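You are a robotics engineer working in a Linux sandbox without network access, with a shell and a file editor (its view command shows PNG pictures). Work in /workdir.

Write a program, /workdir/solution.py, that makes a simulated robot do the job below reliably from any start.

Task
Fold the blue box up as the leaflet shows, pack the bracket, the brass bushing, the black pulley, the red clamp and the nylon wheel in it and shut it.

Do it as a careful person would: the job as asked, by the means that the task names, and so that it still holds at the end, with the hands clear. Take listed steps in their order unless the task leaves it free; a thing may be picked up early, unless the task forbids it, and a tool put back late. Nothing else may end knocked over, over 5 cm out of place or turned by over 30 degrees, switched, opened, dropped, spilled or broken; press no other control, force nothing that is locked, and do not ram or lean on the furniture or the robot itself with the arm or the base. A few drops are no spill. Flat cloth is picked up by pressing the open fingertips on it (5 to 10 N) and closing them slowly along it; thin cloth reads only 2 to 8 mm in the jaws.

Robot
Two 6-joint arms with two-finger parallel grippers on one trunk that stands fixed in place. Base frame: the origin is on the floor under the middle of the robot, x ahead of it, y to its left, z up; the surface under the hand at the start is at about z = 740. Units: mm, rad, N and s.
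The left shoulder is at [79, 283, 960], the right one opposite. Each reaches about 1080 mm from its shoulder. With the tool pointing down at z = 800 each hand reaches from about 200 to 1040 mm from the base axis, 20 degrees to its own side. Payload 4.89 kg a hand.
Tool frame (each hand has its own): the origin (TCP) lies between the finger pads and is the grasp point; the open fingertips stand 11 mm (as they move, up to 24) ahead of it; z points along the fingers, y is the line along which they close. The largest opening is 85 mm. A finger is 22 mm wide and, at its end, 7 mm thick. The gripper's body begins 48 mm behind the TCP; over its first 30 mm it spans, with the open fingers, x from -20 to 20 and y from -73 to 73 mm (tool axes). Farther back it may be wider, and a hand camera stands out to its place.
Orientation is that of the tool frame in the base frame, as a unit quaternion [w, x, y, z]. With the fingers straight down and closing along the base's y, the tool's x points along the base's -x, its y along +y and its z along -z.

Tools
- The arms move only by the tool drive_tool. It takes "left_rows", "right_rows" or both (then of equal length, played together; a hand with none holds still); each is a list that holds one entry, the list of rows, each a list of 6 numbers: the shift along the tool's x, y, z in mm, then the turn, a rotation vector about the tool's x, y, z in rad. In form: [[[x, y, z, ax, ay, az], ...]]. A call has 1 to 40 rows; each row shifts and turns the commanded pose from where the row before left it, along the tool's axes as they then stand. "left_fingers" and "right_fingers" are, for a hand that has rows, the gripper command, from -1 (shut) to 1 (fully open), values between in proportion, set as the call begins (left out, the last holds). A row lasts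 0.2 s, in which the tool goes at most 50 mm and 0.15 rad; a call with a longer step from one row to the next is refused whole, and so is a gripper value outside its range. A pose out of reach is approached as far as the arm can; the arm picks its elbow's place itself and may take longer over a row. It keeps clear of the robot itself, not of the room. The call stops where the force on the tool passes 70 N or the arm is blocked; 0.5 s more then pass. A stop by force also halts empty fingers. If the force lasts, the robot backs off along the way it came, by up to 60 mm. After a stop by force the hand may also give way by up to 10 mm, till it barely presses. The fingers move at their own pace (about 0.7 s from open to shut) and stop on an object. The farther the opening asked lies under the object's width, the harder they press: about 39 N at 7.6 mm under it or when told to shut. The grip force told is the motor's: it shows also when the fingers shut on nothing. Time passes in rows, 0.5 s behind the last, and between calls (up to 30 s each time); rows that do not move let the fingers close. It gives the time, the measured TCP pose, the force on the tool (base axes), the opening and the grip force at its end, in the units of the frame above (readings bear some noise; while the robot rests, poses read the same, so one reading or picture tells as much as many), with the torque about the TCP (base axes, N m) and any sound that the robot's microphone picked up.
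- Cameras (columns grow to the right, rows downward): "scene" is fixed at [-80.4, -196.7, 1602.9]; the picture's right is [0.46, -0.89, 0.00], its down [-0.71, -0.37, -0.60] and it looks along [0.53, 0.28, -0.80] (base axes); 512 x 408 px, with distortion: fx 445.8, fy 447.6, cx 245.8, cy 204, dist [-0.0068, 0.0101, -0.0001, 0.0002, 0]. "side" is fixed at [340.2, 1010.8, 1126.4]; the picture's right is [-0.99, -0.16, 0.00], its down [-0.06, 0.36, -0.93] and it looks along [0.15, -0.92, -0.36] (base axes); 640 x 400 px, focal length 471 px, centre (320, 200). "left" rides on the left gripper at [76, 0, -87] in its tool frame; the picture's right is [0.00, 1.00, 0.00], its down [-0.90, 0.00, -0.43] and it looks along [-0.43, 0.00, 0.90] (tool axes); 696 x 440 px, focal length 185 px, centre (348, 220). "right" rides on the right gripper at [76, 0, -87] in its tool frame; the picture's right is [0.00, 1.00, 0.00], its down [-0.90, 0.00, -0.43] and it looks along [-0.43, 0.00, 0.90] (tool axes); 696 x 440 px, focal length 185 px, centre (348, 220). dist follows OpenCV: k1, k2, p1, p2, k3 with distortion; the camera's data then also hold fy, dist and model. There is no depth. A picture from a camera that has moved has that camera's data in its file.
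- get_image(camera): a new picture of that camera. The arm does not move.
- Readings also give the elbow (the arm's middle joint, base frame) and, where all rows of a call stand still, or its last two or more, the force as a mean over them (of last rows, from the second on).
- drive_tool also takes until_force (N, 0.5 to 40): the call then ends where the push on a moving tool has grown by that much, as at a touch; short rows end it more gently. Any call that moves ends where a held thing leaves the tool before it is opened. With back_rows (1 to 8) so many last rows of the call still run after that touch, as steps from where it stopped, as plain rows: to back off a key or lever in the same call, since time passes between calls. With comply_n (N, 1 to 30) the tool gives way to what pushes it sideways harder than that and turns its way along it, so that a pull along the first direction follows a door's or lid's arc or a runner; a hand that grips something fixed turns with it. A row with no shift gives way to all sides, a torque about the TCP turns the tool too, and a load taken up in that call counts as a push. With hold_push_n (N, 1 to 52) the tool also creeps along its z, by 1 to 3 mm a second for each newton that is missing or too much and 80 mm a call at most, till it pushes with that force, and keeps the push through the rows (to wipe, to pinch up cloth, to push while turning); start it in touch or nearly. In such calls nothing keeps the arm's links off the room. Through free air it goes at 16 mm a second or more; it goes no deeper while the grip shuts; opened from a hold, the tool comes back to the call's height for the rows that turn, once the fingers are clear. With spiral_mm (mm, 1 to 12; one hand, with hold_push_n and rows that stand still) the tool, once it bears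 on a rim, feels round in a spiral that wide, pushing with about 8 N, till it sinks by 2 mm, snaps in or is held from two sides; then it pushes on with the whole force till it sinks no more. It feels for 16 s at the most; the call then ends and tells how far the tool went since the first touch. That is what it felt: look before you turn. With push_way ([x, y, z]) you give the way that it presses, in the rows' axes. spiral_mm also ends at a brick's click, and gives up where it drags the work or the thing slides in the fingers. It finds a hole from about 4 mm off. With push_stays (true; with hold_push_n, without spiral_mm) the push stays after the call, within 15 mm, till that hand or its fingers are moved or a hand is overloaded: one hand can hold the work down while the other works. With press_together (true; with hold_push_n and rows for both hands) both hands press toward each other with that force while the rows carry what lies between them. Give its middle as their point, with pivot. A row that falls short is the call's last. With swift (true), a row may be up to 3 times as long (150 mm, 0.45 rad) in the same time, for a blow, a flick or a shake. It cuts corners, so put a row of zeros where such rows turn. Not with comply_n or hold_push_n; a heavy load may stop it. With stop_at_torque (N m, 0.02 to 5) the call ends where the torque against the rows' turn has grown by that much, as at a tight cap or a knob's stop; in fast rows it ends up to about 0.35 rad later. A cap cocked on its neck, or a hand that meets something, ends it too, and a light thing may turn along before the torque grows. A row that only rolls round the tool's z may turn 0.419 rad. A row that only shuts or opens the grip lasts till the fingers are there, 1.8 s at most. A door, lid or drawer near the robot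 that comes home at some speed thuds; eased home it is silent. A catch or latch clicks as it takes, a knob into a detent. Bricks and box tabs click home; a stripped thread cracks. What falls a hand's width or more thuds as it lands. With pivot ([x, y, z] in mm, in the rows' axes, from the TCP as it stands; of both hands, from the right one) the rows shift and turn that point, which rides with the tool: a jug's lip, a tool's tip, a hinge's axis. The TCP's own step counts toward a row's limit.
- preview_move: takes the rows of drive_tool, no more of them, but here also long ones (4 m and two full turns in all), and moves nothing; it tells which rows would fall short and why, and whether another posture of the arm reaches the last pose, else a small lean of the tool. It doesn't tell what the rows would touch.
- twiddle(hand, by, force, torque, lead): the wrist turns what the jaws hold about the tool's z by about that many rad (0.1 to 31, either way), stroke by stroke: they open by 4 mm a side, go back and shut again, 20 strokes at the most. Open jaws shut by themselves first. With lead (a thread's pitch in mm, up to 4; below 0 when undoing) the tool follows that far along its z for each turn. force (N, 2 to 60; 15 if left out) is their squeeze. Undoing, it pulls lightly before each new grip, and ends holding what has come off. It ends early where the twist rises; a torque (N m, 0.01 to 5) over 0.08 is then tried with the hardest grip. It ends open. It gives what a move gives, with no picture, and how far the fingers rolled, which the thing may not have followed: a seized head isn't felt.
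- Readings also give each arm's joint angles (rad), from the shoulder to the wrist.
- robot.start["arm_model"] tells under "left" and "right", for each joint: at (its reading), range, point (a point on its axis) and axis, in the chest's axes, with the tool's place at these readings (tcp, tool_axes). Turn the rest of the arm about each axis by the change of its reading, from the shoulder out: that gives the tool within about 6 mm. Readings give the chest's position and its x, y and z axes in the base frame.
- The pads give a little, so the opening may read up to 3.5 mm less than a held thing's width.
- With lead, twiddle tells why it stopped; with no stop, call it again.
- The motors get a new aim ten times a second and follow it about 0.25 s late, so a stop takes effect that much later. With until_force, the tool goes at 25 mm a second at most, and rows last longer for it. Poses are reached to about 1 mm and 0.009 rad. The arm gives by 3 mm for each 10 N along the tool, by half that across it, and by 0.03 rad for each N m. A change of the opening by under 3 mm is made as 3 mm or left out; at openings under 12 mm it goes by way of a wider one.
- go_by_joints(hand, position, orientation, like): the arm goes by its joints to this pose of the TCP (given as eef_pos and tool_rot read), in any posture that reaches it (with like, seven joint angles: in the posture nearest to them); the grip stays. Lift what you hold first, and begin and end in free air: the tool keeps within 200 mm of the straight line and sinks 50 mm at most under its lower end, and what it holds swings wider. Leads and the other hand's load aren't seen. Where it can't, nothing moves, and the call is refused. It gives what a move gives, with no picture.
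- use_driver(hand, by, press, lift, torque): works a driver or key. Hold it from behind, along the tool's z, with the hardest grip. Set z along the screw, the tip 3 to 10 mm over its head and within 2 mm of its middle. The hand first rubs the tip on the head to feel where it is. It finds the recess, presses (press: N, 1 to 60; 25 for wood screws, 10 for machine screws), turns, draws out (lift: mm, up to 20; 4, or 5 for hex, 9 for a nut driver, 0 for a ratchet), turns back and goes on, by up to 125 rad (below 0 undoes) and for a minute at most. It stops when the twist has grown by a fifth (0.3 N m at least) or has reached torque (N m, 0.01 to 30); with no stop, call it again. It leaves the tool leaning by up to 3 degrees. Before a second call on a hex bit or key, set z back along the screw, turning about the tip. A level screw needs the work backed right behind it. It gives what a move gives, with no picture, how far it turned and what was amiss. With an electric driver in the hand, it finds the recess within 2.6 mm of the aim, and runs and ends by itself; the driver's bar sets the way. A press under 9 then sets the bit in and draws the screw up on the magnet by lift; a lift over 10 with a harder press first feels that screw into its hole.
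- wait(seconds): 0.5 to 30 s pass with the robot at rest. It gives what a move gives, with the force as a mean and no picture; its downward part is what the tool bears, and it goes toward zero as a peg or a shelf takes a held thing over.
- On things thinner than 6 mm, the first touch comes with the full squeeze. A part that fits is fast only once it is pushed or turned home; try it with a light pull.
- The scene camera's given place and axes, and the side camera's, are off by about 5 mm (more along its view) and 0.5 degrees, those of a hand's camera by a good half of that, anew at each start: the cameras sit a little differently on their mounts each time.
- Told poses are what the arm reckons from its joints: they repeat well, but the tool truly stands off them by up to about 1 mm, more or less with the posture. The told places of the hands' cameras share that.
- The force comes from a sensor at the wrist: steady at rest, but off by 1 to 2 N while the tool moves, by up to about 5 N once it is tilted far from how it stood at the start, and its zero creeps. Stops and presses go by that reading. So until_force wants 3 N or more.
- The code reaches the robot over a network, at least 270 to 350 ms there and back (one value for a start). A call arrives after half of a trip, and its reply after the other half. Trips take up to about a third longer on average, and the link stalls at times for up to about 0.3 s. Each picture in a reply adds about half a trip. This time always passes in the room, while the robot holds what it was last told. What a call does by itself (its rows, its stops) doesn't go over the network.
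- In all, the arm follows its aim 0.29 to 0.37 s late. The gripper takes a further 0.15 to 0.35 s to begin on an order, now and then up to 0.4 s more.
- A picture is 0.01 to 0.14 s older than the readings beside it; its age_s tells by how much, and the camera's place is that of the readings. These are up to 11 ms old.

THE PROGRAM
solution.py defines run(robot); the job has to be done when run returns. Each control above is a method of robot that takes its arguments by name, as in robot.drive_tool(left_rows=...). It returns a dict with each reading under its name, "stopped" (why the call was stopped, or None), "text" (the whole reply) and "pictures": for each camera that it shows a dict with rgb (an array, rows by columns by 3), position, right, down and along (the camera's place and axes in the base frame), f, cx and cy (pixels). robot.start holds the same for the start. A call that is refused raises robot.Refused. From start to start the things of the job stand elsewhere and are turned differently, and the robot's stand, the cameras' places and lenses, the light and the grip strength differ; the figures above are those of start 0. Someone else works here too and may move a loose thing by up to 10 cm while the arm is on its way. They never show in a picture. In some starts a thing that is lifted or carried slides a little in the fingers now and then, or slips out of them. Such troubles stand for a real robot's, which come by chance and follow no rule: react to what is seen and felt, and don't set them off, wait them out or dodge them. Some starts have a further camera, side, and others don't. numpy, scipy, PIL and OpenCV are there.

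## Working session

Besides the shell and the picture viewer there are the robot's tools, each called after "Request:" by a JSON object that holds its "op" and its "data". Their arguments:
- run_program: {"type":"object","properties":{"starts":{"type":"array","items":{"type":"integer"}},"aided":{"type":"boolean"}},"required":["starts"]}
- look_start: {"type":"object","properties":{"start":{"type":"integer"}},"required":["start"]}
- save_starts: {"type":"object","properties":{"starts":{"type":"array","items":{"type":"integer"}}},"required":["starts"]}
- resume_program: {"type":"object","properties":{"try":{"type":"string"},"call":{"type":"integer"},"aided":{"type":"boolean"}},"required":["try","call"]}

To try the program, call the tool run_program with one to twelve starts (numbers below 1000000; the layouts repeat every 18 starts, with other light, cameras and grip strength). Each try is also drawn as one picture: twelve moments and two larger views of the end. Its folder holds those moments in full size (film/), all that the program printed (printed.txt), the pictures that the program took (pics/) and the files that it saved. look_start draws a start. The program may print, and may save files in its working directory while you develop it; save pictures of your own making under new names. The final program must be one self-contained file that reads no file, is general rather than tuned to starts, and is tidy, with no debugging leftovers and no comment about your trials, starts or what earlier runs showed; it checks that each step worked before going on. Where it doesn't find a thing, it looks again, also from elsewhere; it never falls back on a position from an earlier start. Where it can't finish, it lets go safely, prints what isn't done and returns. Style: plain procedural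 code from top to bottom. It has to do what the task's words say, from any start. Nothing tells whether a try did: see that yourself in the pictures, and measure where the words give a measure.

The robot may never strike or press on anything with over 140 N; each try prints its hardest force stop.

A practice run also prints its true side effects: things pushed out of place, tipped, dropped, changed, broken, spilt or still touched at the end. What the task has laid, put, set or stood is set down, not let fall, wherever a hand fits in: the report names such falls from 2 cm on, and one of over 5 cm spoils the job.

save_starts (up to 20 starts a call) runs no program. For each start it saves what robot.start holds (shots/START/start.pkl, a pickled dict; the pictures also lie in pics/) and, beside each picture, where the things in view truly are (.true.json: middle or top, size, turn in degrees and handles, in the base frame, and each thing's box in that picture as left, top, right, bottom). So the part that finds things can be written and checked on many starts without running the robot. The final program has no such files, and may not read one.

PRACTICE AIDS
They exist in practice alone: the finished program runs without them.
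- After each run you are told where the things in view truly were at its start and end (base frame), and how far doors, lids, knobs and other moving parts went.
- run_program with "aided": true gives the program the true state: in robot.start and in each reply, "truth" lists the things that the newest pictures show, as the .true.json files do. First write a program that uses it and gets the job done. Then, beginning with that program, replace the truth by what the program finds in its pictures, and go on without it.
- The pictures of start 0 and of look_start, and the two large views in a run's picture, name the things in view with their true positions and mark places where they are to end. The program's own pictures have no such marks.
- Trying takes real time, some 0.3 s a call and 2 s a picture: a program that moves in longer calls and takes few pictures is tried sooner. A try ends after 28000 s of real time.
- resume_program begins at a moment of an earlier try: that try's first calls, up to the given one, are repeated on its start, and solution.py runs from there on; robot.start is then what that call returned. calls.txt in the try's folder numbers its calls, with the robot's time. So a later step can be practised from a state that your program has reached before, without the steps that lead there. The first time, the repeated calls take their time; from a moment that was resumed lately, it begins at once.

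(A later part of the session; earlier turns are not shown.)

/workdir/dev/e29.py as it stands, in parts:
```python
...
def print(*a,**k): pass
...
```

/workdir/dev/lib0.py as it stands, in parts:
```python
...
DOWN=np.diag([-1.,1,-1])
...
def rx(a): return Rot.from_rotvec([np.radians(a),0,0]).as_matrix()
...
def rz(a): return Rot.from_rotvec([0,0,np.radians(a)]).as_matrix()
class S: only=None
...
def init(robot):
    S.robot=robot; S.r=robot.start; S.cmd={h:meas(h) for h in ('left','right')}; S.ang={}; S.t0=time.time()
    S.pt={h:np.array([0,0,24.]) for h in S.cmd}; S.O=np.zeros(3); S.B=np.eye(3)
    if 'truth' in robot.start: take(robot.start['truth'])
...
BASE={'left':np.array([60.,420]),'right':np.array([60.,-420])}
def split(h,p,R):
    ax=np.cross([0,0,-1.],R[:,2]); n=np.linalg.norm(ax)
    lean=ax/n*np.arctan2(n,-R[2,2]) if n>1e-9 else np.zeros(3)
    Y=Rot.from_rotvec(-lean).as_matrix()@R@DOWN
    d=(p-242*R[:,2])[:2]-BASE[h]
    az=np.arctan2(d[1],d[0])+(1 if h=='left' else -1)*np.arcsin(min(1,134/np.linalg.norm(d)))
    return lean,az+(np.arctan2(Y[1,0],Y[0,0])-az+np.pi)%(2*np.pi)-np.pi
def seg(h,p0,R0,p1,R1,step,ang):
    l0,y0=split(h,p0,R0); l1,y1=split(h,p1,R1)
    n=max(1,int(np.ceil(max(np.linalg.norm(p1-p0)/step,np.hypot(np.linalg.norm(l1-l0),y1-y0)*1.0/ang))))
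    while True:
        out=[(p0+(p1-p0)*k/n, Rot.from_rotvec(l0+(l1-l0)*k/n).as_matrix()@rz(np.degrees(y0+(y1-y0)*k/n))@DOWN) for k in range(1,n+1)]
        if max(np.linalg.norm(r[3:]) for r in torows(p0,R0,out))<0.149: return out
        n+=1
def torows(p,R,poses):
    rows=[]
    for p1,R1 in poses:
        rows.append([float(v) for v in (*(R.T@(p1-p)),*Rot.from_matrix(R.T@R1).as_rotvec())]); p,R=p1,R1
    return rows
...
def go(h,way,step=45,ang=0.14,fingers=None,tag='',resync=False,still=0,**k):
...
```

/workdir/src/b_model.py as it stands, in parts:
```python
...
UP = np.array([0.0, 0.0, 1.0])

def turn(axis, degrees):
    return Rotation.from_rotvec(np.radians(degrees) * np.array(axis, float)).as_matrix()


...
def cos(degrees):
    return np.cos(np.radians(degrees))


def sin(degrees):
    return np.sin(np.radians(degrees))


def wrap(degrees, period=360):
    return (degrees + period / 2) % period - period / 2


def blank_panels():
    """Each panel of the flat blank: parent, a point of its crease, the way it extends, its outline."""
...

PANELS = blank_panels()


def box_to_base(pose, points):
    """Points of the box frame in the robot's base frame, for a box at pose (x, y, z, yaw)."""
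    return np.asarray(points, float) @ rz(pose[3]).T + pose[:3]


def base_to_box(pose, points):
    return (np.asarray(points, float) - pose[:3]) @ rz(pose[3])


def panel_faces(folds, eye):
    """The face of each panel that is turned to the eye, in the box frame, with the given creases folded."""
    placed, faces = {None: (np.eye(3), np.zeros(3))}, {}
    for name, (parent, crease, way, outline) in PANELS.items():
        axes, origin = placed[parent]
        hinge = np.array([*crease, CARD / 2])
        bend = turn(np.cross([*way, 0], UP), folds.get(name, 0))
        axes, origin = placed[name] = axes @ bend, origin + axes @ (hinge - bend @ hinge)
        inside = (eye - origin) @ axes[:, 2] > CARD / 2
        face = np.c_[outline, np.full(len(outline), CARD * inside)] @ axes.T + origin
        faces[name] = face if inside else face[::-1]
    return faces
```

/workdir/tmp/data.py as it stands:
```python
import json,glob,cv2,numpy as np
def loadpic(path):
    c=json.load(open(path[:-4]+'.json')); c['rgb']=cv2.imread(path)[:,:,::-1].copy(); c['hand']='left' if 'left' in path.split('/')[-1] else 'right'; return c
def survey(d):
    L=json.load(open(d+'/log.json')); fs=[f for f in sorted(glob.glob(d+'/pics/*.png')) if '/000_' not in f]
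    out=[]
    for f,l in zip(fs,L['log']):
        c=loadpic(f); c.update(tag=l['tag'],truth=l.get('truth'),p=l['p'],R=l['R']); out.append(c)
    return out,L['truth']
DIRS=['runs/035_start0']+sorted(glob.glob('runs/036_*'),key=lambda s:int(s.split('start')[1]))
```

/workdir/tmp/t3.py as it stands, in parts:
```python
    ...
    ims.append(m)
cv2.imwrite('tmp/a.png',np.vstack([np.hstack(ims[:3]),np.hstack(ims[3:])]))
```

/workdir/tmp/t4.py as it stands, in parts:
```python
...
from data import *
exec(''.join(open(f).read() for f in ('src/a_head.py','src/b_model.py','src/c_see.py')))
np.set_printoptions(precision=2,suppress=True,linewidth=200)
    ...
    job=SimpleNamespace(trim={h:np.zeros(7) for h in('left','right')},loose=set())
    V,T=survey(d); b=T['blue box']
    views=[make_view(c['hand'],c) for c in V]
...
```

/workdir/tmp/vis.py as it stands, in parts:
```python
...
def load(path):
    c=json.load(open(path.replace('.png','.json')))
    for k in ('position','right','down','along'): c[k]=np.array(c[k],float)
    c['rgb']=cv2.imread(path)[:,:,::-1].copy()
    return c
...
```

```bash
cd /workdir; cat > src/a_head.py <<'E'
"""Fold the blue box, pack the five parts in it and shut the lid."""
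from types import SimpleNamespace

import cv2
import numpy as np
from scipy.ndimage import distance_transform_edt
from scipy.spatial.transform import Rotation

job = SimpleNamespace()


class Trouble(Exception):
    """A step did not go as it should."""


E
python - <<'E'
s=open('/workdir/src/b_model.py').read()
s=s.replace("""PANELS = blank_panels()
""","""PANELS = blank_panels()
# Each part: length, width (across which it is taken), height, whether it is round, and its place in the box.
PARTS = {
    'bracket': SimpleNamespace(length=52, width=36, height=19, round=False, slot=(0, 36)),
    'brass bushing': SimpleNamespace(length=32, width=22, height=20, round=True, slot=(-56, 36)),
    'black pulley': SimpleNamespace(length=44, width=44, height=18, round=True, slot=(-35, -24)),
    'red clamp': SimpleNamespace(length=42, width=26, height=18, round=False, slot=(56, 36)),
    'nylon wheel': SimpleNamespace(length=36, width=36, height=20, round=True, slot=(35, -24)),
}
""")
s=s.replace("""def turn(axis, degrees):
    return Rotation.from_rotvec(np.radians(degrees) * np.array(axis, float)).as_matrix()
""","""def turn(axis, degrees):
    return cv2.Rodrigues(np.radians(degrees) * np.array(axis, float))[0]
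""")
s=s.replace("bend = turn(np.cross([*way, 0], UP), folds.get(name, 0))","bend = turn((way[1], -way[0], 0), folds.get(name, 0))")
s+='''def part_solids(name, place):
    """The corners of the convex pieces that make up a part standing at (x, y, yaw) on the table."""
    part = PARTS[name]
    if part.round:
        ring = np.array([(cos(angle), sin(angle)) for angle in range(0, 360, 20)]) / 2
        pieces = [(ring * part.width, part.height), (ring * part.length, 5)]
    else:
        pieces = [(np.array([(1, 1), (-1, 1), (-1, -1), (1, -1)]) * [part.length, part.width] / 2, part.height)]
    pose = np.array([place[0], place[1], job.pose[2], place[2]])
    return [box_to_base(pose, [(x, y, z) for x, y in outline for z in (0, height)]) for outline, height in pieces]


def climb(score, values, steps, rounds):
    """Pattern search for the highest score; the steps are halved from round to round."""
    values, best = np.array(values, float), score(values)
    moves = np.vstack([np.diag(steps), -np.diag(steps)])[np.tile(steps, 2) != 0]
    for _ in range(rounds):
        for _ in range(12):
            scores = [score(values + move) for move in moves]
            if max(scores) <= best:
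                break
            values, best = values + moves[np.argmax(scores)], max(scores)
        moves = moves / 2
    return values, best


'''
open('/workdir/src/b_model.py','w').write(s)
E
cat > src/c_see.py <<'E'
# ---------------------------------------------------------------- pictures
def make_view(hand, picture):
    """A hand camera's picture, with a mask for each colour. Colours are taken relative to the table's wood."""
    rgb = picture['rgb'].astype(np.float32)
    red, green, blue = cv2.split(np.log(cv2.GaussianBlur(rgb, (0, 0), 0.8) + 8))
    warm = (red - blue > 0.2) & (red - green > 0.05) & (red - green < 0.4) & (red > 4)
    redness, coolness, light = (level - np.median(level[warm] if warm.any() else level)
                                for level in (red - green, blue - green, green))
    grey = (redness < -0.075) & (redness > -0.33) & (coolness > 0.04)
    masks = {
        'wood': (np.abs(redness) < 0.075) & (np.abs(coolness) < 0.12) & (light > -1),
        'blue': (coolness - redness > 0.85) & (coolness > 0.4),
        'bracket': grey & (coolness > 0.2) & (light > -0.35),
        'brass bushing': (coolness < -0.15) & (redness < 0.3),
        'black pulley': grey & (coolness > 0.15) & (light <= -0.35),
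        'red clamp': redness > 0.42,
        'nylon wheel': grey & (coolness <= 0.2) & (light > -0.35),
    }
    centre = np.array([picture['cx'], picture['cy']]) - 0.5
    gripper = np.array([(0, 0.6), (0.3, 0.6), (0.3, 0.1), (0.58, 0.1), (0.8, 0.4), (1.15, 0.45), (2.4, 1.8), (0, 1.8)])
    hidden = draw(red.shape, [centre + picture['f'] * gripper * [sign, 1] for sign in (-1, 1)])
    return SimpleNamespace(
        hand=hand, position=np.array(picture['position']), focal=picture['f'], centre=centre,
        axes=np.array([picture['right'], picture['down'], picture['along']]).T,
        masks=masks, open=hidden == 0, blueness=rgb[..., 2] - 0.55 * rgb[..., 0],
        box_gain=(1.25 * masks['blue'] - 0.75 * masks['wood'] - 0.25).astype(np.float32))


def camera(view, trim=None):
    """Place, axes and focal length of a view's camera, corrected for how it sits on its mount."""
    trim = job.trim[view.hand] if trim is None else trim
    return view.position + view.axes @ trim[:3], view.axes @ turn(trim[3:6], 1), view.focal * (1 + trim[6] / 100)


def project(view, points, trim=None):
    position, axes, focal = camera(view, trim)
    local = (points - position) @ axes
    return view.centre + focal * local[..., :2] / np.maximum(local[..., 2:], 1)


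def sample(image, pixels):
    pixels = np.clip(pixels, -9, 9999).astype(np.float32)
    return cv2.remap(image.astype(np.float32), pixels[..., 0], pixels[..., 1], cv2.INTER_LINEAR)


def draw(shape, outlines):
    mask = np.zeros(shape, np.uint8)
    for outline in outlines:
        cv2.fillPoly(mask, [np.round(np.clip(outline, -5000, 5000) * 16).astype(np.int32)], 1, shift=4)
    return mask


def gain_within(gain, outlines):
    """The sum of an image over the outlines. Drawing adds half a pixel all round, which is taken off again."""
    mask = draw(gain.shape, outlines)
    return float((gain * (mask + cv2.erode(mask, np.ones((3, 3), np.uint8)))).sum()) / 2


# ---------------------------------------------------------------- finding the box
def box_outlines(view, pose, folds):
    faces = panel_faces(folds, base_to_box(pose, camera(view)[0]))
    return faces, [project(view, box_to_base(pose, face)) for face in faces.values()]


def box_score(views, pose, folds):
    return sum(gain_within(view.box_gain, box_outlines(view, pose, folds)[1]) for view in views)


def box_edges(view, pose, reach):
    """Points on the box's rim, each with its outward way in the picture and the pixel where blue really ends."""
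    faces, outlines = box_outlines(view, pose, job.folds)
    loose = {name for name, angle in job.folds.items() if angle and name not in job.locked}
    points, ahead = [], []
    for name, face in faces.items():
        if name not in loose and PANELS[name][0] not in loose:
            for start, end in zip(face, np.roll(face, -1, 0)):
                length = np.linalg.norm(end - start)
                for along in np.arange(4, length - 3, 6):
                    points.append(start + (end - start) * along / length)
                    ahead.append(start + (end - start) * (along + 1) / length)
    points = np.array(points)
    pixels = project(view, box_to_base(pose, points))
    tangent = project(view, box_to_base(pose, ahead)) - pixels
    normal = tangent[:, ::-1] * [-1, 1] / (np.linalg.norm(tangent, axis=1, keepdims=True) + 1e-9)
    steps = np.arange(-reach - 5, reach + 5.1, 0.5)
    lines = pixels[:, None] + normal[:, None] * steps[:, None]
    covered, wood, blue, level = (sample(image, lines) for image in (
        draw(view.open.shape, outlines), view.masks['wood'], view.masks['blue'], view.blueness))
    rim = (covered[:, (steps >= 2) & (steps <= 6)].max(1) < 0.5) & (covered[:, steps == -3][:, 0] > 0.5)
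    inner, outer = level[:, 4:-16], level[:, 16:-4]
    excess = [level[:, 10 + k:level.shape[1] - 10 + k] - (inner + outer) / 2 for k in (0, 1)]
    crossing = (excess[0] > 0) & (excess[1] <= 0) & (inner > outer + 12)
    crossing &= (blue[:, 4:-16] > 0.5) & (wood[:, 20:] > 0.5)
    offset = np.where(crossing, steps[10:-10] + 0.5 * excess[0] / np.maximum(excess[0] - excess[1], 1e-6), 99)
    offset = offset[np.arange(len(offset)), np.abs(offset).argmin(1)]
    found = rim & (offset < 99)
    return points[found], normal[found], (pixels + normal * offset[:, None])[found]


def fit_box(views, pose, calibrate=False):
    """Refine the box's pose on its rim, and on request the cameras' mounts and the table's height with it.

    Returns the pose and how many rim points agree with it."""
    hands = sorted({view.hand for view in views}) if calibrate else []
    spread = np.array([40, 40, 10 if calibrate else 1e-3, 10, 0.4] + [3, 3, 4, 0.4, 0.4, 0.4, 1.5] * len(hands))
    prior = np.concatenate([pose, [-0.2], np.zeros(7 * len(hands))])
    values = np.concatenate([prior[:5]] + [job.trim[hand] for hand in hands])

    def misses(values, edges):
        trims = {hand: values[5 + 7 * k:12 + 7 * k] for k, hand in enumerate(hands)}
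        return values[4] + np.concatenate([
            ((project(view, box_to_base(values[:4], points), trims.get(view.hand)) - seen) * normal).sum(1)
            for view, (points, normal, seen) in zip(views, edges)])

    for reach in (14, 9, 5, 3, 3):
        edges = [box_edges(view, values[:4], reach) for view in views]
        for _ in range(3):
            miss = misses(values, edges)
            slope = np.stack([(misses(values + step, edges) - miss) / 0.01 for step in 0.01 * np.eye(len(values))], 1)
            weight = 1 / (1 + (miss / (reach / 5)) ** 2)
            values -= np.linalg.solve(slope.T @ (slope * weight[:, None]) + np.diag(spread ** -2),
                                      slope.T @ (weight * miss) + (values - prior) / spread ** 2)
        job.trim.update({hand: values[5 + 7 * k:12 + 7 * k].copy() for k, hand in enumerate(hands)})
    return values[:4], int((np.abs(misses(values, edges)) < 1).sum())


def fold_angle(views, name, angles):
    """The angle of a crease that fits the pictures best."""
    scores = [box_score(views, job.pose, {**job.folds, name: angle}) for angle in angles]
    return float(angles[int(np.argmax(scores))])


# ---------------------------------------------------------------- the table from above
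CELL = 4
GRID = np.stack(np.meshgrid(np.arange(100, 1300, CELL), np.arange(-800, 900, CELL), indexing='ij'), -1).astype(float)


def cells(points):
    """Where points of the base frame lie in a map, as columns and rows."""
    return ((np.asarray(points)[..., :2] - GRID[0, 0]) / CELL)[..., ::-1]


def read_map(image, points):
    where = cells(points)
    column, row = np.clip(np.round(where.reshape(-1, 2)).astype(int), 0, np.array(image.shape[::-1]) - 1).T
    return image[row, column].reshape(where.shape[:-1])


def distance_to(mask):
    return distance_transform_edt(~mask) * CELL if mask.any() else np.full(mask.shape, 999.0)


def colour_map(views, colour, height):
    """For each cell at that height, the share of the views that show this colour there."""
    points = np.dstack([GRID, np.full(GRID.shape[:2], height)])
    hits, seen = 0, 1e-3
    for view in views:
        pixels = project(view, points)
        hits += sample(view.masks[colour] & view.open, pixels)
        seen += sample(view.open, pixels)
    return hits / seen


def find_blank(views, height):
    """The flat blank's pose: the largest blue patch on the table, tried either way round."""
    _, labels, stats, _ = cv2.connectedComponentsWithStats((colour_map(views, 'blue', height) > 0.6).astype(np.uint8))
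    if len(stats) < 2:
        raise Trouble('no blue blank in view')
    patch = GRID[labels == 1 + stats[1:, cv2.CC_STAT_AREA].argmax()]
    way = np.linalg.eigh(np.cov(patch.T))[1][:, 1]
    guesses = [[*(patch.mean(0) - 67 * end), height, np.degrees(np.arctan2(-end[0], end[1]))] for end in (way, -way)]
    fits = [climb(lambda pose: box_score(views, pose, {}), guess, [8, 8, 0, 2], 2) for guess in guesses]
    return max(fits, key=lambda fit: fit[1])[0]


def map_table(views):
    """Map how far each cell lies inside the table's edge, and how far from bulky things such as the leaflet."""
    wood = colour_map(views, 'wood', job.pose[2]) > 0.45
    wood = distance_to(distance_to(~wood) > 8) <= 8
    faces = panel_faces(job.folds, 500 * UP).values()
    box = draw(wood.shape, [cells(box_to_base(job.pose, face)) for face in faces]) > 0
    box = distance_to(box | (colour_map(views, 'blue', job.pose[2]) > 0.55) & (distance_to(box) < 60)) <= 8
    labels = cv2.connectedComponents((wood | box).astype(np.uint8), connectivity=4)[1]
    corners = np.argwhere(wood & (labels == read_map(labels, job.pose)))[:, ::-1].astype(np.int32)
    if len(corners) < 1000:
        raise Trouble('no table in view')
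    table = draw(wood.shape, [cv2.convexHull(corners)[:, 0]]) > 0
    job.inside = distance_to(~table) - distance_to(table) - CELL / 2 * np.where(table, 1, -1)
    other = table & ~wood & ~box
    job.room = distance_to(other & (distance_to(distance_to(~other) > 36) < 66))


# ---------------------------------------------------------------- finding the parts
def fit_part(views, name, guess):
    """A part's place (x, y, yaw) by its outline, and the share of that outline which shows the part's colour."""
    def outlines(view, place):
        return [cv2.convexHull(project(view, solid).astype(np.float32))[:, 0] for solid in part_solids(name, place)]

    patches = []
    for view in views:
        middle = project(view, np.array([*guess[:2], job.pose[2] + 10]))
        if sample(view.open, middle[None, None])[0, 0] > 0.5:
            left, top = np.maximum(middle.astype(int) - 70, 0)
            own, wood, blue, seen = (mask[top:top + 140, left:left + 140] for mask in (
                view.masks[name], view.masks['wood'], view.masks['blue'], view.open))
            gain = np.where(own, 1, np.where(wood | blue, -1, 0.2)) * seen
            patches.append((view, np.array([left, top]), gain, own & seen, seen))

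    def total(place, layer):
        return sum(gain_within(patch[layer], [outline - patch[1] for outline in outlines(patch[0], place)])
                   for patch in patches)

    yaws = [0] if PARTS[name].round else [0, 60, 120]
    fits = [climb(lambda place: total(place, 2), [*guess[:2], yaw], [4, 4, 16 * (len(yaws) > 1)], 4) for yaw in yaws]
    place = max(fits, key=lambda fit: fit[1])[0]
    return place, total(place, 3) / max(total(place, 4), 1)


def find_part(views, name, region):
    """The place of a part within a region of the map, or None."""
    share = colour_map(views, name, job.pose[2] + 14).astype(np.float32)
    peaks = (cv2.GaussianBlur(share, (0, 0), 9 / CELL) - cv2.GaussianBlur(share, (0, 0), 40 / CELL)) * region
    if peaks.max() < 0.2:
        return None
    place, match = fit_part(views, name, GRID[np.unravel_index(peaks.argmax(), peaks.shape)])
    return place if match > 0.35 else None


E
cat > tmp/t5.py <<'E'
import sys,pickle,time; sys.path.insert(0,'tmp')
from data import *
exec(''.join(open(f).read() for f in ('src/a_head.py','src/b_model.py','src/c_see.py')))
np.set_printoptions(precision=1,suppress=True,linewidth=200)
ims=[]; maps={}
for d in DIRS:
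    t0=time.time()
    job.__dict__.update(trim={h:np.zeros(7) for h in('left','right')},folds={},locked=set())
    V,T=survey(d); b=T['blue box']; tp=np.array([*b['centre'][:2],740,b['yaw']])
    views=[make_view(c['hand'],c) for c in V]
    p0=find_blank(views[:6],740)
    job.pose,n=fit_box(views,p0,True)
    map_table(views[:6])
    out=[]; parts={}
    region=(job.inside>0)&(job.room>10)
    for n in PARTS:
        pl=find_part(views[:6],n,region); tr=V[5]['truth'][n] if V[5]['truth'] else (T[n]['centre'],T[n]['yaw']); parts[n]=pl
        if pl is None: out.append('NONE '+n); continue
        s='%s %.1f'%(n[:4],np.linalg.norm(pl[:2]-tr[0][:2]))+('' if PARTS[n].round else '/%.0f'%wrap(pl[2]-tr[1],180))+' m%.2f'%fit_part(views[:6],n,pl)[1]
        for c,v in zip(V,views):
            if c['tag']=='pre '+n:
                pl=find_part([v],n,region); tr=c['truth'][n] if c['truth'] else (T[n]['centre'],T[n]['yaw'])
                s+=' > NONE' if pl is None else ' > %.1f'%np.linalg.norm(pl[:2]-tr[0][:2])+('' if PARTS[n].round else '/%.0f'%wrap(pl[2]-tr[1],180))+' m%.2f'%fit_part([v],n,pl)[1]
        out.append(s)
    print(d[9:],p0-tp,job.pose-tp,'|'.join(out),'%.1fs'%(time.time()-t0))
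    im=np.zeros(job.inside.shape+(3,),np.uint8); im[job.inside>0]=(90,140,170); im[job.room==0]=(255,255,255)
    im[draw(im.shape[:2],[cells(box_to_base(job.pose,f)) for f in panel_faces({},500*UP).values()])>0]=(200,100,40)
    for pl in parts.values():
        if pl is not None: cv2.circle(im,tuple(int(v) for v in cells(pl)),5,(0,0,255),-1)
    im=im[::-1,::-1].copy(); cv2.putText(im,d[9:],(5,20),0,0.6,(0,255,0),2); ims.append(im)
    maps[int(d.split('start')[1])]=(job.pose,job.inside,job.room,parts)
pickle.dump(maps,open('tmp/maps.pkl','wb'))
ims.append(ims[0]*0); cv2.imwrite('tmp/a.png',np.vstack([np.hstack(ims[i:i+4]) for i in (0,4,8)]))
E
python tmp/t5.py
```

```text
start0 [-0.9  2.3  0.  -0.2] [ 0.3  0.8  0.5 -0.2] brac 2.1/-1 m0.71 > 5.1/3 m0.78|bras 0.5 m0.96 > 0.7 m0.90|blac 99.2 m0.73 > 701.7 m0.00|red  0.5/-5 m0.88 > 0.5/-1 m0.95|nylo 2.9 m0.70 > 2.1 m0.77 2.5s
start2 [-1.4  4.8  0.   0.4] [0.4 1.  0.9 0.1] brac 3.5/1 m0.73 > 2.2/3 m0.82|bras 1.0 m0.96 > 0.7 m0.99|blac 0.5 m0.73 > 0.5 m0.90|red  0.5/1 m0.86 > 1.0/1 m0.95|nylo 1.0 m0.82 > 1.8 m0.77 2.1s
start3 [ 0.7 -0.2  0.  -0.5] [ 0.1  0.6 -0.6  0. ] brac 2.2/-2 m0.73 > 4.3/-2 m0.76|bras 2.1 m0.96 > 2.1 m0.99|blac 2.0 m0.80 > NONE|red  0.5/-1 m0.88 > 0.5/1 m0.93|nylo 0.7 m0.79 > 5.0 m0.74 2.0s
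start4 [-1.9  0.8  0.  -0. ] [-0.1  0.2 -0.4 -0.1] brac 9.9/25 m0.50 > 2.0/1 m0.73|bras 0.0 m0.97 > 0.5 m0.99|blac 1.1 m0.72|red  2.2/-5 m0.84 > 0.7/-1 m0.93|nylo 754.9 m0.00 > 2.2 m0.68 1.7s
start6 [-1.9 -0.3  0.   0.4] [-0.3  1.1 -0.5 -0.2] brac 2.2/-2 m0.79 > 4.6/2 m0.83|bras 0.5 m0.98 > 1.1 m1.00|blac 0.5 m0.70 > 1.1 m0.78|red  1.1/-2 m0.89 > 1.1/2 m0.95|nylo 1.0 m0.72 > 2.2 m0.78 2.1s
start7 [-0.3 -3.4  0.  -0.5] [-1.2 -0.3  1.7 -0. ] brac 5.5/3 m0.65 > 3.2/1 m0.75|bras 2.5 m0.86 > 1.0 m0.99|blac 1.0 m0.78 > 0.7 m0.63|red  2.2/0 m0.86 > 2.0/0 m0.95|nylo 3.0 m0.80 > 611.4 m0.98 2.2s
start9 [0.5 1.6 0.  0.1] [ 1.8  0.1 -1.4  0.5] brac 0.5/-1 m0.60 > 5.1/-1 m0.77|bras 3.2 m0.97 > 2.1 m0.99|blac 2.8 m0.73 > 2.5 m0.66|red  0.5/-1 m0.86 > 2.0/-1 m0.93|nylo 0.7 m0.75 > 218.3 m0.72 1.9s
start11 [-0.7 -1.9  0.   0.2] [ 0.1 -0.2 -0.   0.4] brac 3.6/4 m0.63 > 5.4/2 m0.82|bras 2.5 m0.97 > 2.1 m0.99|blac 2.1 m0.78 > 2.1 m0.80|red  2.1/0 m0.88 > 1.0/-2 m0.95|nylo 2.1 m0.73 > 221.7 m0.97 2.1s
start12 [-1.1 -2.2  0.  -0.1] [-1.4 -0.1  1.1  0.4] brac 2.7/1 m0.79 > 3.0/-1 m0.82|bras 0.5 m0.96 > 0.5 m0.98|blac 1.1 m0.66 > 1.1 m0.94|red  2.2/0 m0.86 > 0.5/2 m0.95|nylo 0.7 m0.83 > 2.8 m0.79 2.1s
start14 [-2.4  4.3  0.  -0.4] [-0.7  1.6  0.6 -0.4] brac 1.1/-2 m0.67 > 6.0/0 m0.79|bras 1.4 m0.97 > 1.1 m0.99|blac 1.5 m0.66 > 1.6 m0.40|red  1.1/1 m0.87 > 1.1/1 m0.94|nylo 0.7 m0.78 > 2.2 m0.79 2.2s
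start16 [-0.7  1.4  0.   0.5] [-0.2 -1.2 -0.1  0.2] brac 3.0/-1 m0.71 > 627.3/-21 m0.90|bras 1.1 m0.83 > 1.4 m0.97|blac 0.7 m0.76 > 1.1 m0.87|red  1.0/-4 m0.86 > 1.0/-2 m0.91|nylo 2.1 m0.81 > 5.2 m0.78 2.0s
```

View /workdir/tmp/a.png

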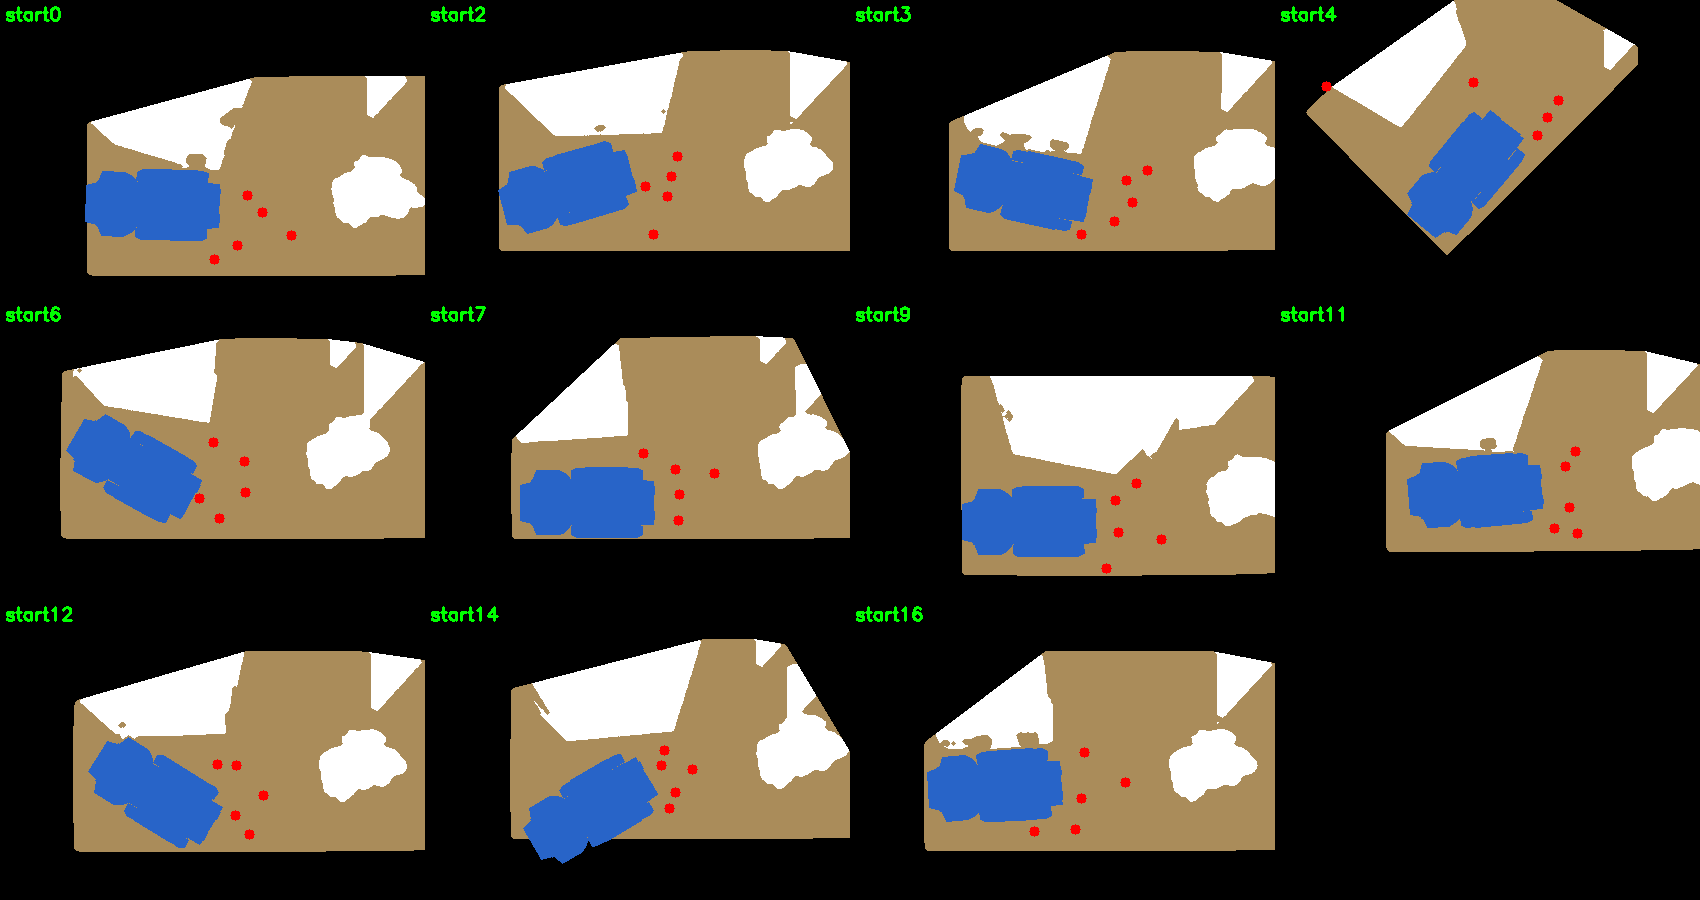

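```bash
cd /workdir; cat > tmp/t6.py <<'E'
import sys,pickle,time; sys.path.insert(0,'tmp')
from data import *
exec(''.join(open(f).read() for f in ('src/a_head.py','src/b_model.py','src/c_see.py')))
cal=pickle.load(open('tmp/cal.pkl','rb'))
COL={'wood':(60,90,110),'blue':(200,100,40),'bracket':(255,255,255),'brass bushing':(0,200,255),'black pulley':(255,0,255),'red clamp':(0,0,255),'nylon wheel':(0,255,0)}
ims=[]
for d,tag in [(3,'black pulley'),(14,'black pulley'),(7,'nylon wheel'),(9,'nylon wheel'),(3,'nylon wheel'),(16,'bracket'),(14,'bracket'),(11,'bracket')]:
    d=f'runs/036_start{d}'; job.pose,job.trim=cal[d]
    V,T=survey(d); c=[c for c in V if c['tag']=='pre '+tag][0]; v=make_view(c['hand'],c)
    lab=np.zeros_like(c['rgb'])
    for k,col in COL.items(): lab[v.masks[k]]=col
    tr=c['truth'][tag]; im=c['rgb'][:,:,::-1].copy()
    f=lambda a:cv2.resize(a[165:285,268:428],None,fx=2.5,fy=2.5,interpolation=cv2.INTER_NEAREST)
    a,b=f(im),f(lab)
    for s in part_solids(tag,[*tr[0][:2],tr[1]]):
        h=cv2.convexHull(((project(v,s)-[268,165]+0.5)*2.5).astype(np.int32)); cv2.polylines(b,[h],True,(0,255,255))
    ims.append(np.hstack([a,b]))
cv2.imwrite('tmp/a.png',np.vstack([np.hstack(ims[i:i+2]) for i in range(0,8,2)]))
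E
python tmp/t6.py
```

```text
(no output)
```

View /workdir/tmp/a.png

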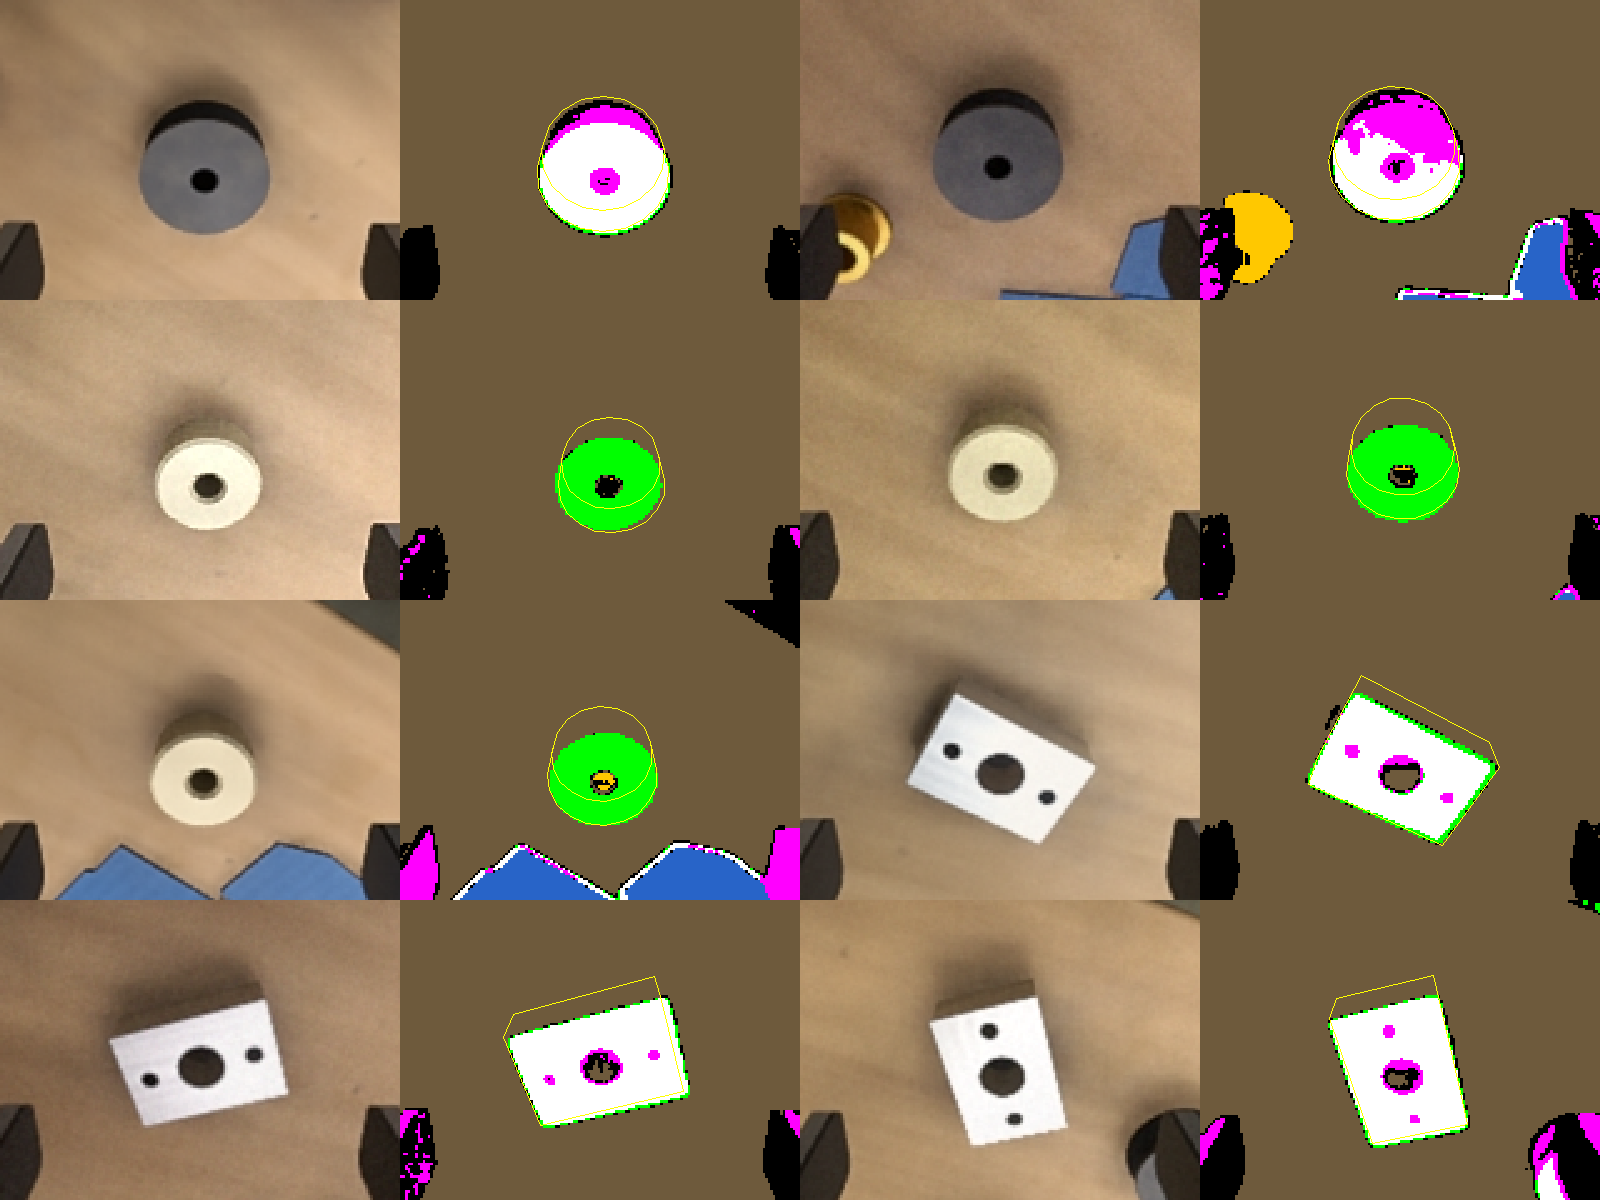

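```bash
cd /workdir; python - <<'E'
s=open('src/b_model.py').read()
a=s.index("# Each part:"); b=s.index("def box_to_base")
s=s[:a]+'''# A part is taken across its width. The sides of a pale one mirror the table, so only its top shows in a picture.
PARTS = {
    'red clamp': SimpleNamespace(length=42, width=26, height=18, round=False, pale=False, slot=(56, 36)),
    'brass bushing': SimpleNamespace(length=32, width=22, height=20, round=True, pale=False, slot=(-56, 36)),
    'black pulley': SimpleNamespace(length=44, width=44, height=18, round=True, pale=False, slot=(-35, -24)),
    'bracket': SimpleNamespace(length=52, width=36, height=19, round=False, pale=True, slot=(0, 36)),
    'nylon wheel': SimpleNamespace(length=36, width=36, height=20, round=True, pale=True, slot=(35, -24)),
}


'''+s[b:]
a=s.index("def part_solids"); b=s.index("def climb")
s=s[:a]+'''def part_solids(name, place):
    """The corners of the convex pieces that show of a part standing at (x, y, yaw) on the table."""
    part = PARTS[name]
    ring = np.array([(cos(angle), sin(angle)) for angle in range(0, 360, 20)]) / 2
    block = np.array([(1, 1), (-1, 1), (-1, -1), (1, -1)]) * [part.length, part.width] / 2
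    pieces = [(ring * part.width if part.round else block, (part.height * part.pale, part.height))]
    if part.round and part.length > part.width:
        pieces.append((ring * part.length, (0, 5)))
    pose = np.array([place[0], place[1], job.pose[2], place[2]])
    return [box_to_base(pose, [(x, y, z) for x, y in outline for z in heights]) for outline, heights in pieces]


'''+s[b:]
open('src/b_model.py','w').write(s)
s=open('src/c_see.py').read()
s=s.replace("'bracket': grey & (coolness > 0.2) & (light > -0.35),","'bracket': grey & (coolness > 0.18) & (light > -0.25),")
s=s.replace("'black pulley': grey & (coolness > 0.15) & (light <= -0.35),","'black pulley': grey & (coolness > 0.15) & (light < 0) | (light < -1) & (np.abs(redness + 0.1) < 0.15),")
s=s.replace("'nylon wheel': grey & (coolness <= 0.2) & (light > -0.35),","'nylon wheel': grey & (coolness < 0.21) & (light > 0.1),")
s=s.replace("""        pixels = project(view, points)
        hits += sample(view.masks[colour] & view.open, pixels)
        seen += sample(view.open, pixels)
""","""        pixels = project(view, points)
        steep = np.linalg.norm(GRID - view.position[:2], axis=2) < 2.2 * (view.position[2] - height)
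        hits += sample(view.masks[colour] & view.open, pixels) * steep
        seen += sample(view.open, pixels) * steep
""").replace("hits, seen = 0, 1e-3","hits, seen = 0, 0.2")
s=s.replace("""    box = draw(wood.shape, [cells(box_to_base(job.pose, face)) for face in faces]) > 0
    box = distance_to(box | (colour_map(views, 'blue', job.pose[2]) > 0.55) & (distance_to(box) < 60)) <= 8
""","""    box = distance_to(draw(wood.shape, [cells(box_to_base(job.pose, face)) for face in faces]) > 0) <= 6
""")
a=s.index("def find_part")
s=s[:a]+'''def find_part(views, name, region):
    """The place of a part within a region of the map, or None."""
    share = colour_map(views, name, job.pose[2] + 15).astype(np.float32)
    peaks = cv2.GaussianBlur(share, (0, 0), 9 / CELL) - 2 * cv2.GaussianBlur(share, (0, 0), 45 / CELL)
    peaks = peaks * region
    for other, place in job.places.items():
        if other != name:
            peaks[np.linalg.norm(GRID - place[:2], axis=2) < 20] = 0
    for _ in range(3):
        if peaks.max() < 0.15:
            break
        guess = GRID[np.unravel_index(peaks.argmax(), peaks.shape)]
        place, match = fit_part(views, name, guess)
        if match > 0.5:
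            return place
        peaks[np.linalg.norm(GRID - guess, axis=2) < 30] = 0
    return None


'''
open('src/c_see.py','w').write(s)
s=open('tmp/t5.py').read()
s=s.replace("out=[]; parts={}","out=[]; parts=job.places={}").replace("(job.inside>0)&(job.room>10)","(job.inside>8)&(job.room>10)").replace("; parts[n]=pl\n","\n").replace("continue\n        s=","continue\n        parts[n]=pl; s=")
s=s.replace("pl=find_part([v],n,region);","pl=find_part([v],n,region);")
open('tmp/t5.py','w').write(s)
E
python tmp/t5.py | cut -c50-
```

```text
] red  0.5/-5 m0.88 > 0.5/-1 m0.95|bras 0.5 m0.96 > 0.7 m0.90|blac 99.3 m0.86 > NONE|brac 1.4/-1 m0.91 > 1.0/-1 m0.89|nylo 3.2 m0.90 > 1.8 m0.86 2.6s
d  0.5/1 m0.86 > 1.0/1 m0.95|bras 1.0 m0.96 > 0.7 m0.99|blac 0.5 m0.87 > 0.5 m0.98|brac 0.0/-3 m0.91 > 1.0/-1 m0.89|nylo 2.5 m0.87 > 1.0 m0.88 2.4s
] red  0.5/-1 m0.88 > 0.5/1 m0.93|bras 2.1 m0.96 > 2.1 m0.99|blac 2.0 m0.82 > 1.8 m0.98|brac 2.5/-2 m0.90 > 0.0/-2 m0.89|nylo 3.9 m0.91 > 1.1 m0.86 2.3s
] red  2.2/-5 m0.84 > 0.7/-1 m0.93|bras 0.0 m0.97 > 0.5 m0.99|blac 1.1 m0.75|brac 1.0/-1 m0.84 > 0.7/1 m0.85|nylo 1.0 m0.76 > 2.1 m0.87 1.8s
] red  0.5/-6 m0.89 > 1.1/2 m0.95|bras 1.1 m0.98 > 1.1 m1.00|blac 0.5 m0.83 > 1.1 m0.97|brac 2.0/2 m0.91 > 1.0/2 m0.89|nylo 2.1 m0.86 > 1.6 m0.88 2.3s
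] red  2.2/0 m0.86 > 2.0/0 m0.95|bras 2.5 m0.86 > 1.0 m0.99|blac 1.0 m0.86 > 0.0 m0.97|brac 2.1/1 m0.86 > 2.1/1 m0.87|nylo 0.0 m0.89 > 2.1 m0.88 2.4s
d  0.5/-1 m0.86 > 2.0/-1 m0.93|bras 3.2 m0.97 > 2.1 m0.99|blac 3.6 m0.79 > 2.7 m0.98|brac 2.8/1 m0.83 > 1.6/1 m0.90|nylo 5.0 m0.90 > 1.4 m0.85 2.1s
4] red  2.1/0 m0.88 > 1.0/-2 m0.95|bras 2.5 m0.97 > 2.1 m0.99|blac 2.2 m0.80 > 2.1 m0.98|brac 2.2/2 m0.86 > 0.5/2 m0.89|nylo 3.2 m0.90 > 0.5 m0.84 2.0s
4] red  2.2/0 m0.86 > 0.5/2 m0.95|bras 0.5 m0.96 > 0.5 m0.98|blac 1.1 m0.79 > 1.5 m0.96|brac 1.0/1 m0.92 > 1.6/-1 m0.88|nylo 1.1 m0.89 > 2.0 m0.88 2.2s
4] red  1.1/1 m0.87 > 1.1/1 m0.94|bras 1.1 m0.97 > 1.1 m0.99|blac 1.5 m0.77 > 1.5 m0.97|brac 2.5/0 m0.88 > 1.5/-4 m0.88|nylo 2.7 m0.90 > 1.8 m0.89 2.3s
2] red  1.0/-4 m0.86 > 1.0/-2 m0.91|bras 1.1 m0.83 > 1.4 m0.97|blac 0.7 m0.86 > 1.8 m0.97|brac 0.5/-1 m0.86 > 1.4/-1 m0.86|nylo 1.1 m0.87 > 1.6 m0.87 2.1s
```

```bash
cd /workdir; cat > dev/e30.py <<'E'
def ok(h,p,R):
    p0,R0=S.cmd[h]; poses=seg(h,p0,R0,p+[0,0,120],R,150,0.149)+[(p,R)]
    poses=poses[2:-2:3]+poses[-2:]
    r=S.robot.preview_move(**{h+'_rows':[torows(p0,R0,poses)]})
    return r['text'],len(poses)
def run(robot):
    init(robot)
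    for h,s in (('left',1),('right',-1)):
        S.pt[h]=np.zeros(3); p,R=S.cmd[h]; go(h,[([p[0]-20,p[1],max(p[2],1050)],R),([480,500*s,1080],DOWN)])
    seen=set(); out={}
    for h,tag,R,z,azs in [('left','v0',DOWN,752,(-70,-45,-20,0)),('left','v-90',rz(-90)@DOWN,752,(-45,0)),('left','Q0',rx(-50)@rz(90)@DOWN,772,(-45,-20,0)),('left','Q45',rx(-5)@rz(90)@DOWN,846,(-45,)),
            ('left','F',rx(-40)@rz(-90)@DOWN,850,(-45,-20)),('left','LH',rx(-30)@rz(-90)@DOWN,770,(-45,-20)),
            ('right','v90',rz(90)@DOWN,752,(60,30,0)),('right','v0',DOWN,760,(60,30,0,-20)),('right','RH',rx(30)@rz(90)@DOWN,770,(60,30))]:
        for az in azs:
            row=[]
            for r in range(360,199,-20):
                w=BASE[h]+r*np.array([np.cos(np.radians(az)),np.sin(np.radians(az))]); p=np.array([*(w+242*R[:2,2]),z])
                t,n=ok(h,p,R); out[f'{h} {tag} {az} {r}']=t
    json.dump(out,open('prev.json','w'))
E
cat dev/lib0.py dev/e30.py > solution.py
```

```text
(no output)
```

Request:
{"op": "run_program", "data": {"starts": [1], "aided": true}}

```text
start 1: the program ran to its end; ended at 77 s after 209 calls; force stops 0; side effects: none; picture: runs/037_start1/film.png
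truly, at the start (base frame, mm): blue box middle [433.0, 171.0, 741.0], turned 1.0 degrees; bracket middle [318.0, -206.0, 749.0], turned 0.0 degrees; blue box inside top [433.0, 172.0, 743.0], turned 1.0 degrees; brass bushing middle [360.0, -72.0, 750.0], turned 18.0 degrees; black pulley middle [378.0, -138.0, 749.0], turned 129.0 degrees; red clamp middle [445.0, -87.0, 749.0], turned -112.0 degrees; nylon wheel middle [485.0, -194.0, 750.0], turned 177.0 degrees; box leaflet middle [723.0, 253.0, 873.0], turned -78.0 degrees; blue box right side middle [549.0, 173.0, 741.0], turned to 0.0 degrees (shut 90.0, open 0.0); blue box right front ear middle [551.0, 60.0, 741.0], turned to -0.0 degrees (shut 90.0, open 0.0); blue box front wall middle [435.0, 59.0, 741.0], turned to -0.0 degrees (shut 90.0, open 0.0); blue box right back ear middle [547.0, 283.0, 741.0], turned to 0.0 degrees (shut 90.0, open 0.0); blue box wall top middle [435.0, 32.0, 741.0], turned to -0.0 degrees (shut 90.0, open 0.0); blue box inner wall middle [436.0, 4.0, 741.0], turned to 0.0 degrees (shut 90.0, open 0.0); green work shirt middle [535.0, -544.0, 781.0], its own corners (two of the hem, then the upper outer ends) [[399.0, -500.0, 742.0], [535.0, -526.0, 741.0], [449.0, -620.0, 743.0], [465.0, -465.0, 741.0]], the middle of its top edge [674.0, -553.0, 749.0], 13% lying open; blue box back wall middle [431.0, 282.0, 741.0], turned to -0.0 degrees (shut 90.0, open 0.0)
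truly, at the end (base frame, mm): blue box middle [433.0, 171.0, 741.0], turned 1.0 degrees; bracket middle [318.0, -206.0, 749.0], turned 0.0 degrees; blue box inside top [433.0, 172.0, 743.0], turned 1.0 degrees; brass bushing middle [360.0, -72.0, 750.0], turned 18.0 degrees; black pulley middle [378.0, -138.0, 749.0], turned 129.0 degrees; red clamp middle [445.0, -87.0, 749.0], turned -112.0 degrees; nylon wheel middle [485.0, -194.0, 750.0], turned 177.0 degrees; green work shirt middle [535.0, -544.0, 781.0], its own corners (two of the hem, then the upper outer ends) [[399.0, -500.0, 742.0], [535.0, -526.0, 741.0], [449.0, -620.0, 743.0], [465.0, -465.0, 741.0]], the middle of its top edge [674.0, -553.0, 749.0], 13% lying open; blue box lid flap middle [428.0, 489.0, 741.0], turned to 0.0 degrees (shut 90.0, open 0.0); bronze half nut middle [518.0, 628.0, 761.0], turned -90.0 degrees; black thumb nut middle [470.0, 628.0, 754.0], turned -90.0 degrees; blue box right lid wing middle [536.0, 393.0, 741.0], turned to 0.0 degrees (shut 90.0, open 0.0); blue box lid middle [430.0, 388.0, 741.0], turned to 0.0 degrees (shut 90.0, open 0.0); bronze half nut middle [518.0, 688.0, 761.0], turned -90.0 degrees; black thumb nut middle [470.0, 688.0, 754.0], turned -90.0 degrees; blue box left lid wing middle [324.0, 390.0, 741.0], turned to 0.0 degrees (shut 90.0, open 0.0)
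truly, parts that move: blue box right side turns from 90 (shut) to 0 (open) degrees: 0 at the start, 0 to 0 on the way, 0 at the end; blue box right front ear turns from 90 (shut) to 0 (open) degrees: -0 at the start, -0 to -0 on the way, -0 at the end; blue box front wall turns from 90 (shut) to 0 (open) degrees: -0 at the start, -0 to -0 on the way, -0 at the end; blue box right back ear turns from 90 (shut) to 0 (open) degrees: 0 at the start, 0 to 0 on the way, 0 at the end; blue box wall top turns from 90 (shut) to 0 (open) degrees: -0 at the start, -0 to -0 on the way, -0 at the end; blue box inner wall turns from 90 (shut) to 0 (open) degrees: 0 at the start, 0 to 0 on the way, 0 at the end; blue box back wall turns from 90 (shut) to 0 (open) degrees: -0 at the start, -0 to -0 on the way, -0 at the end; blue box lid flap turns from 90 (shut) to 0 (open) degrees: 0 at the start, 0 to 0 on the way, 0 at the end
   2.8            left  tip [ 479.8  499.6 1079.5] err [-0.2 -0.4 -0.5] rot [ 0.2 -0.1 -0.1] F [-0.2  0.3 -0.6] w 85.2  
   5.6            right tip [ 479.5 -499.7 1080.4] err [-0.5  0.3  0.4] rot [-0.1 -0.2 -0.1] F [0.3 0.  0.1] w 85.2
```

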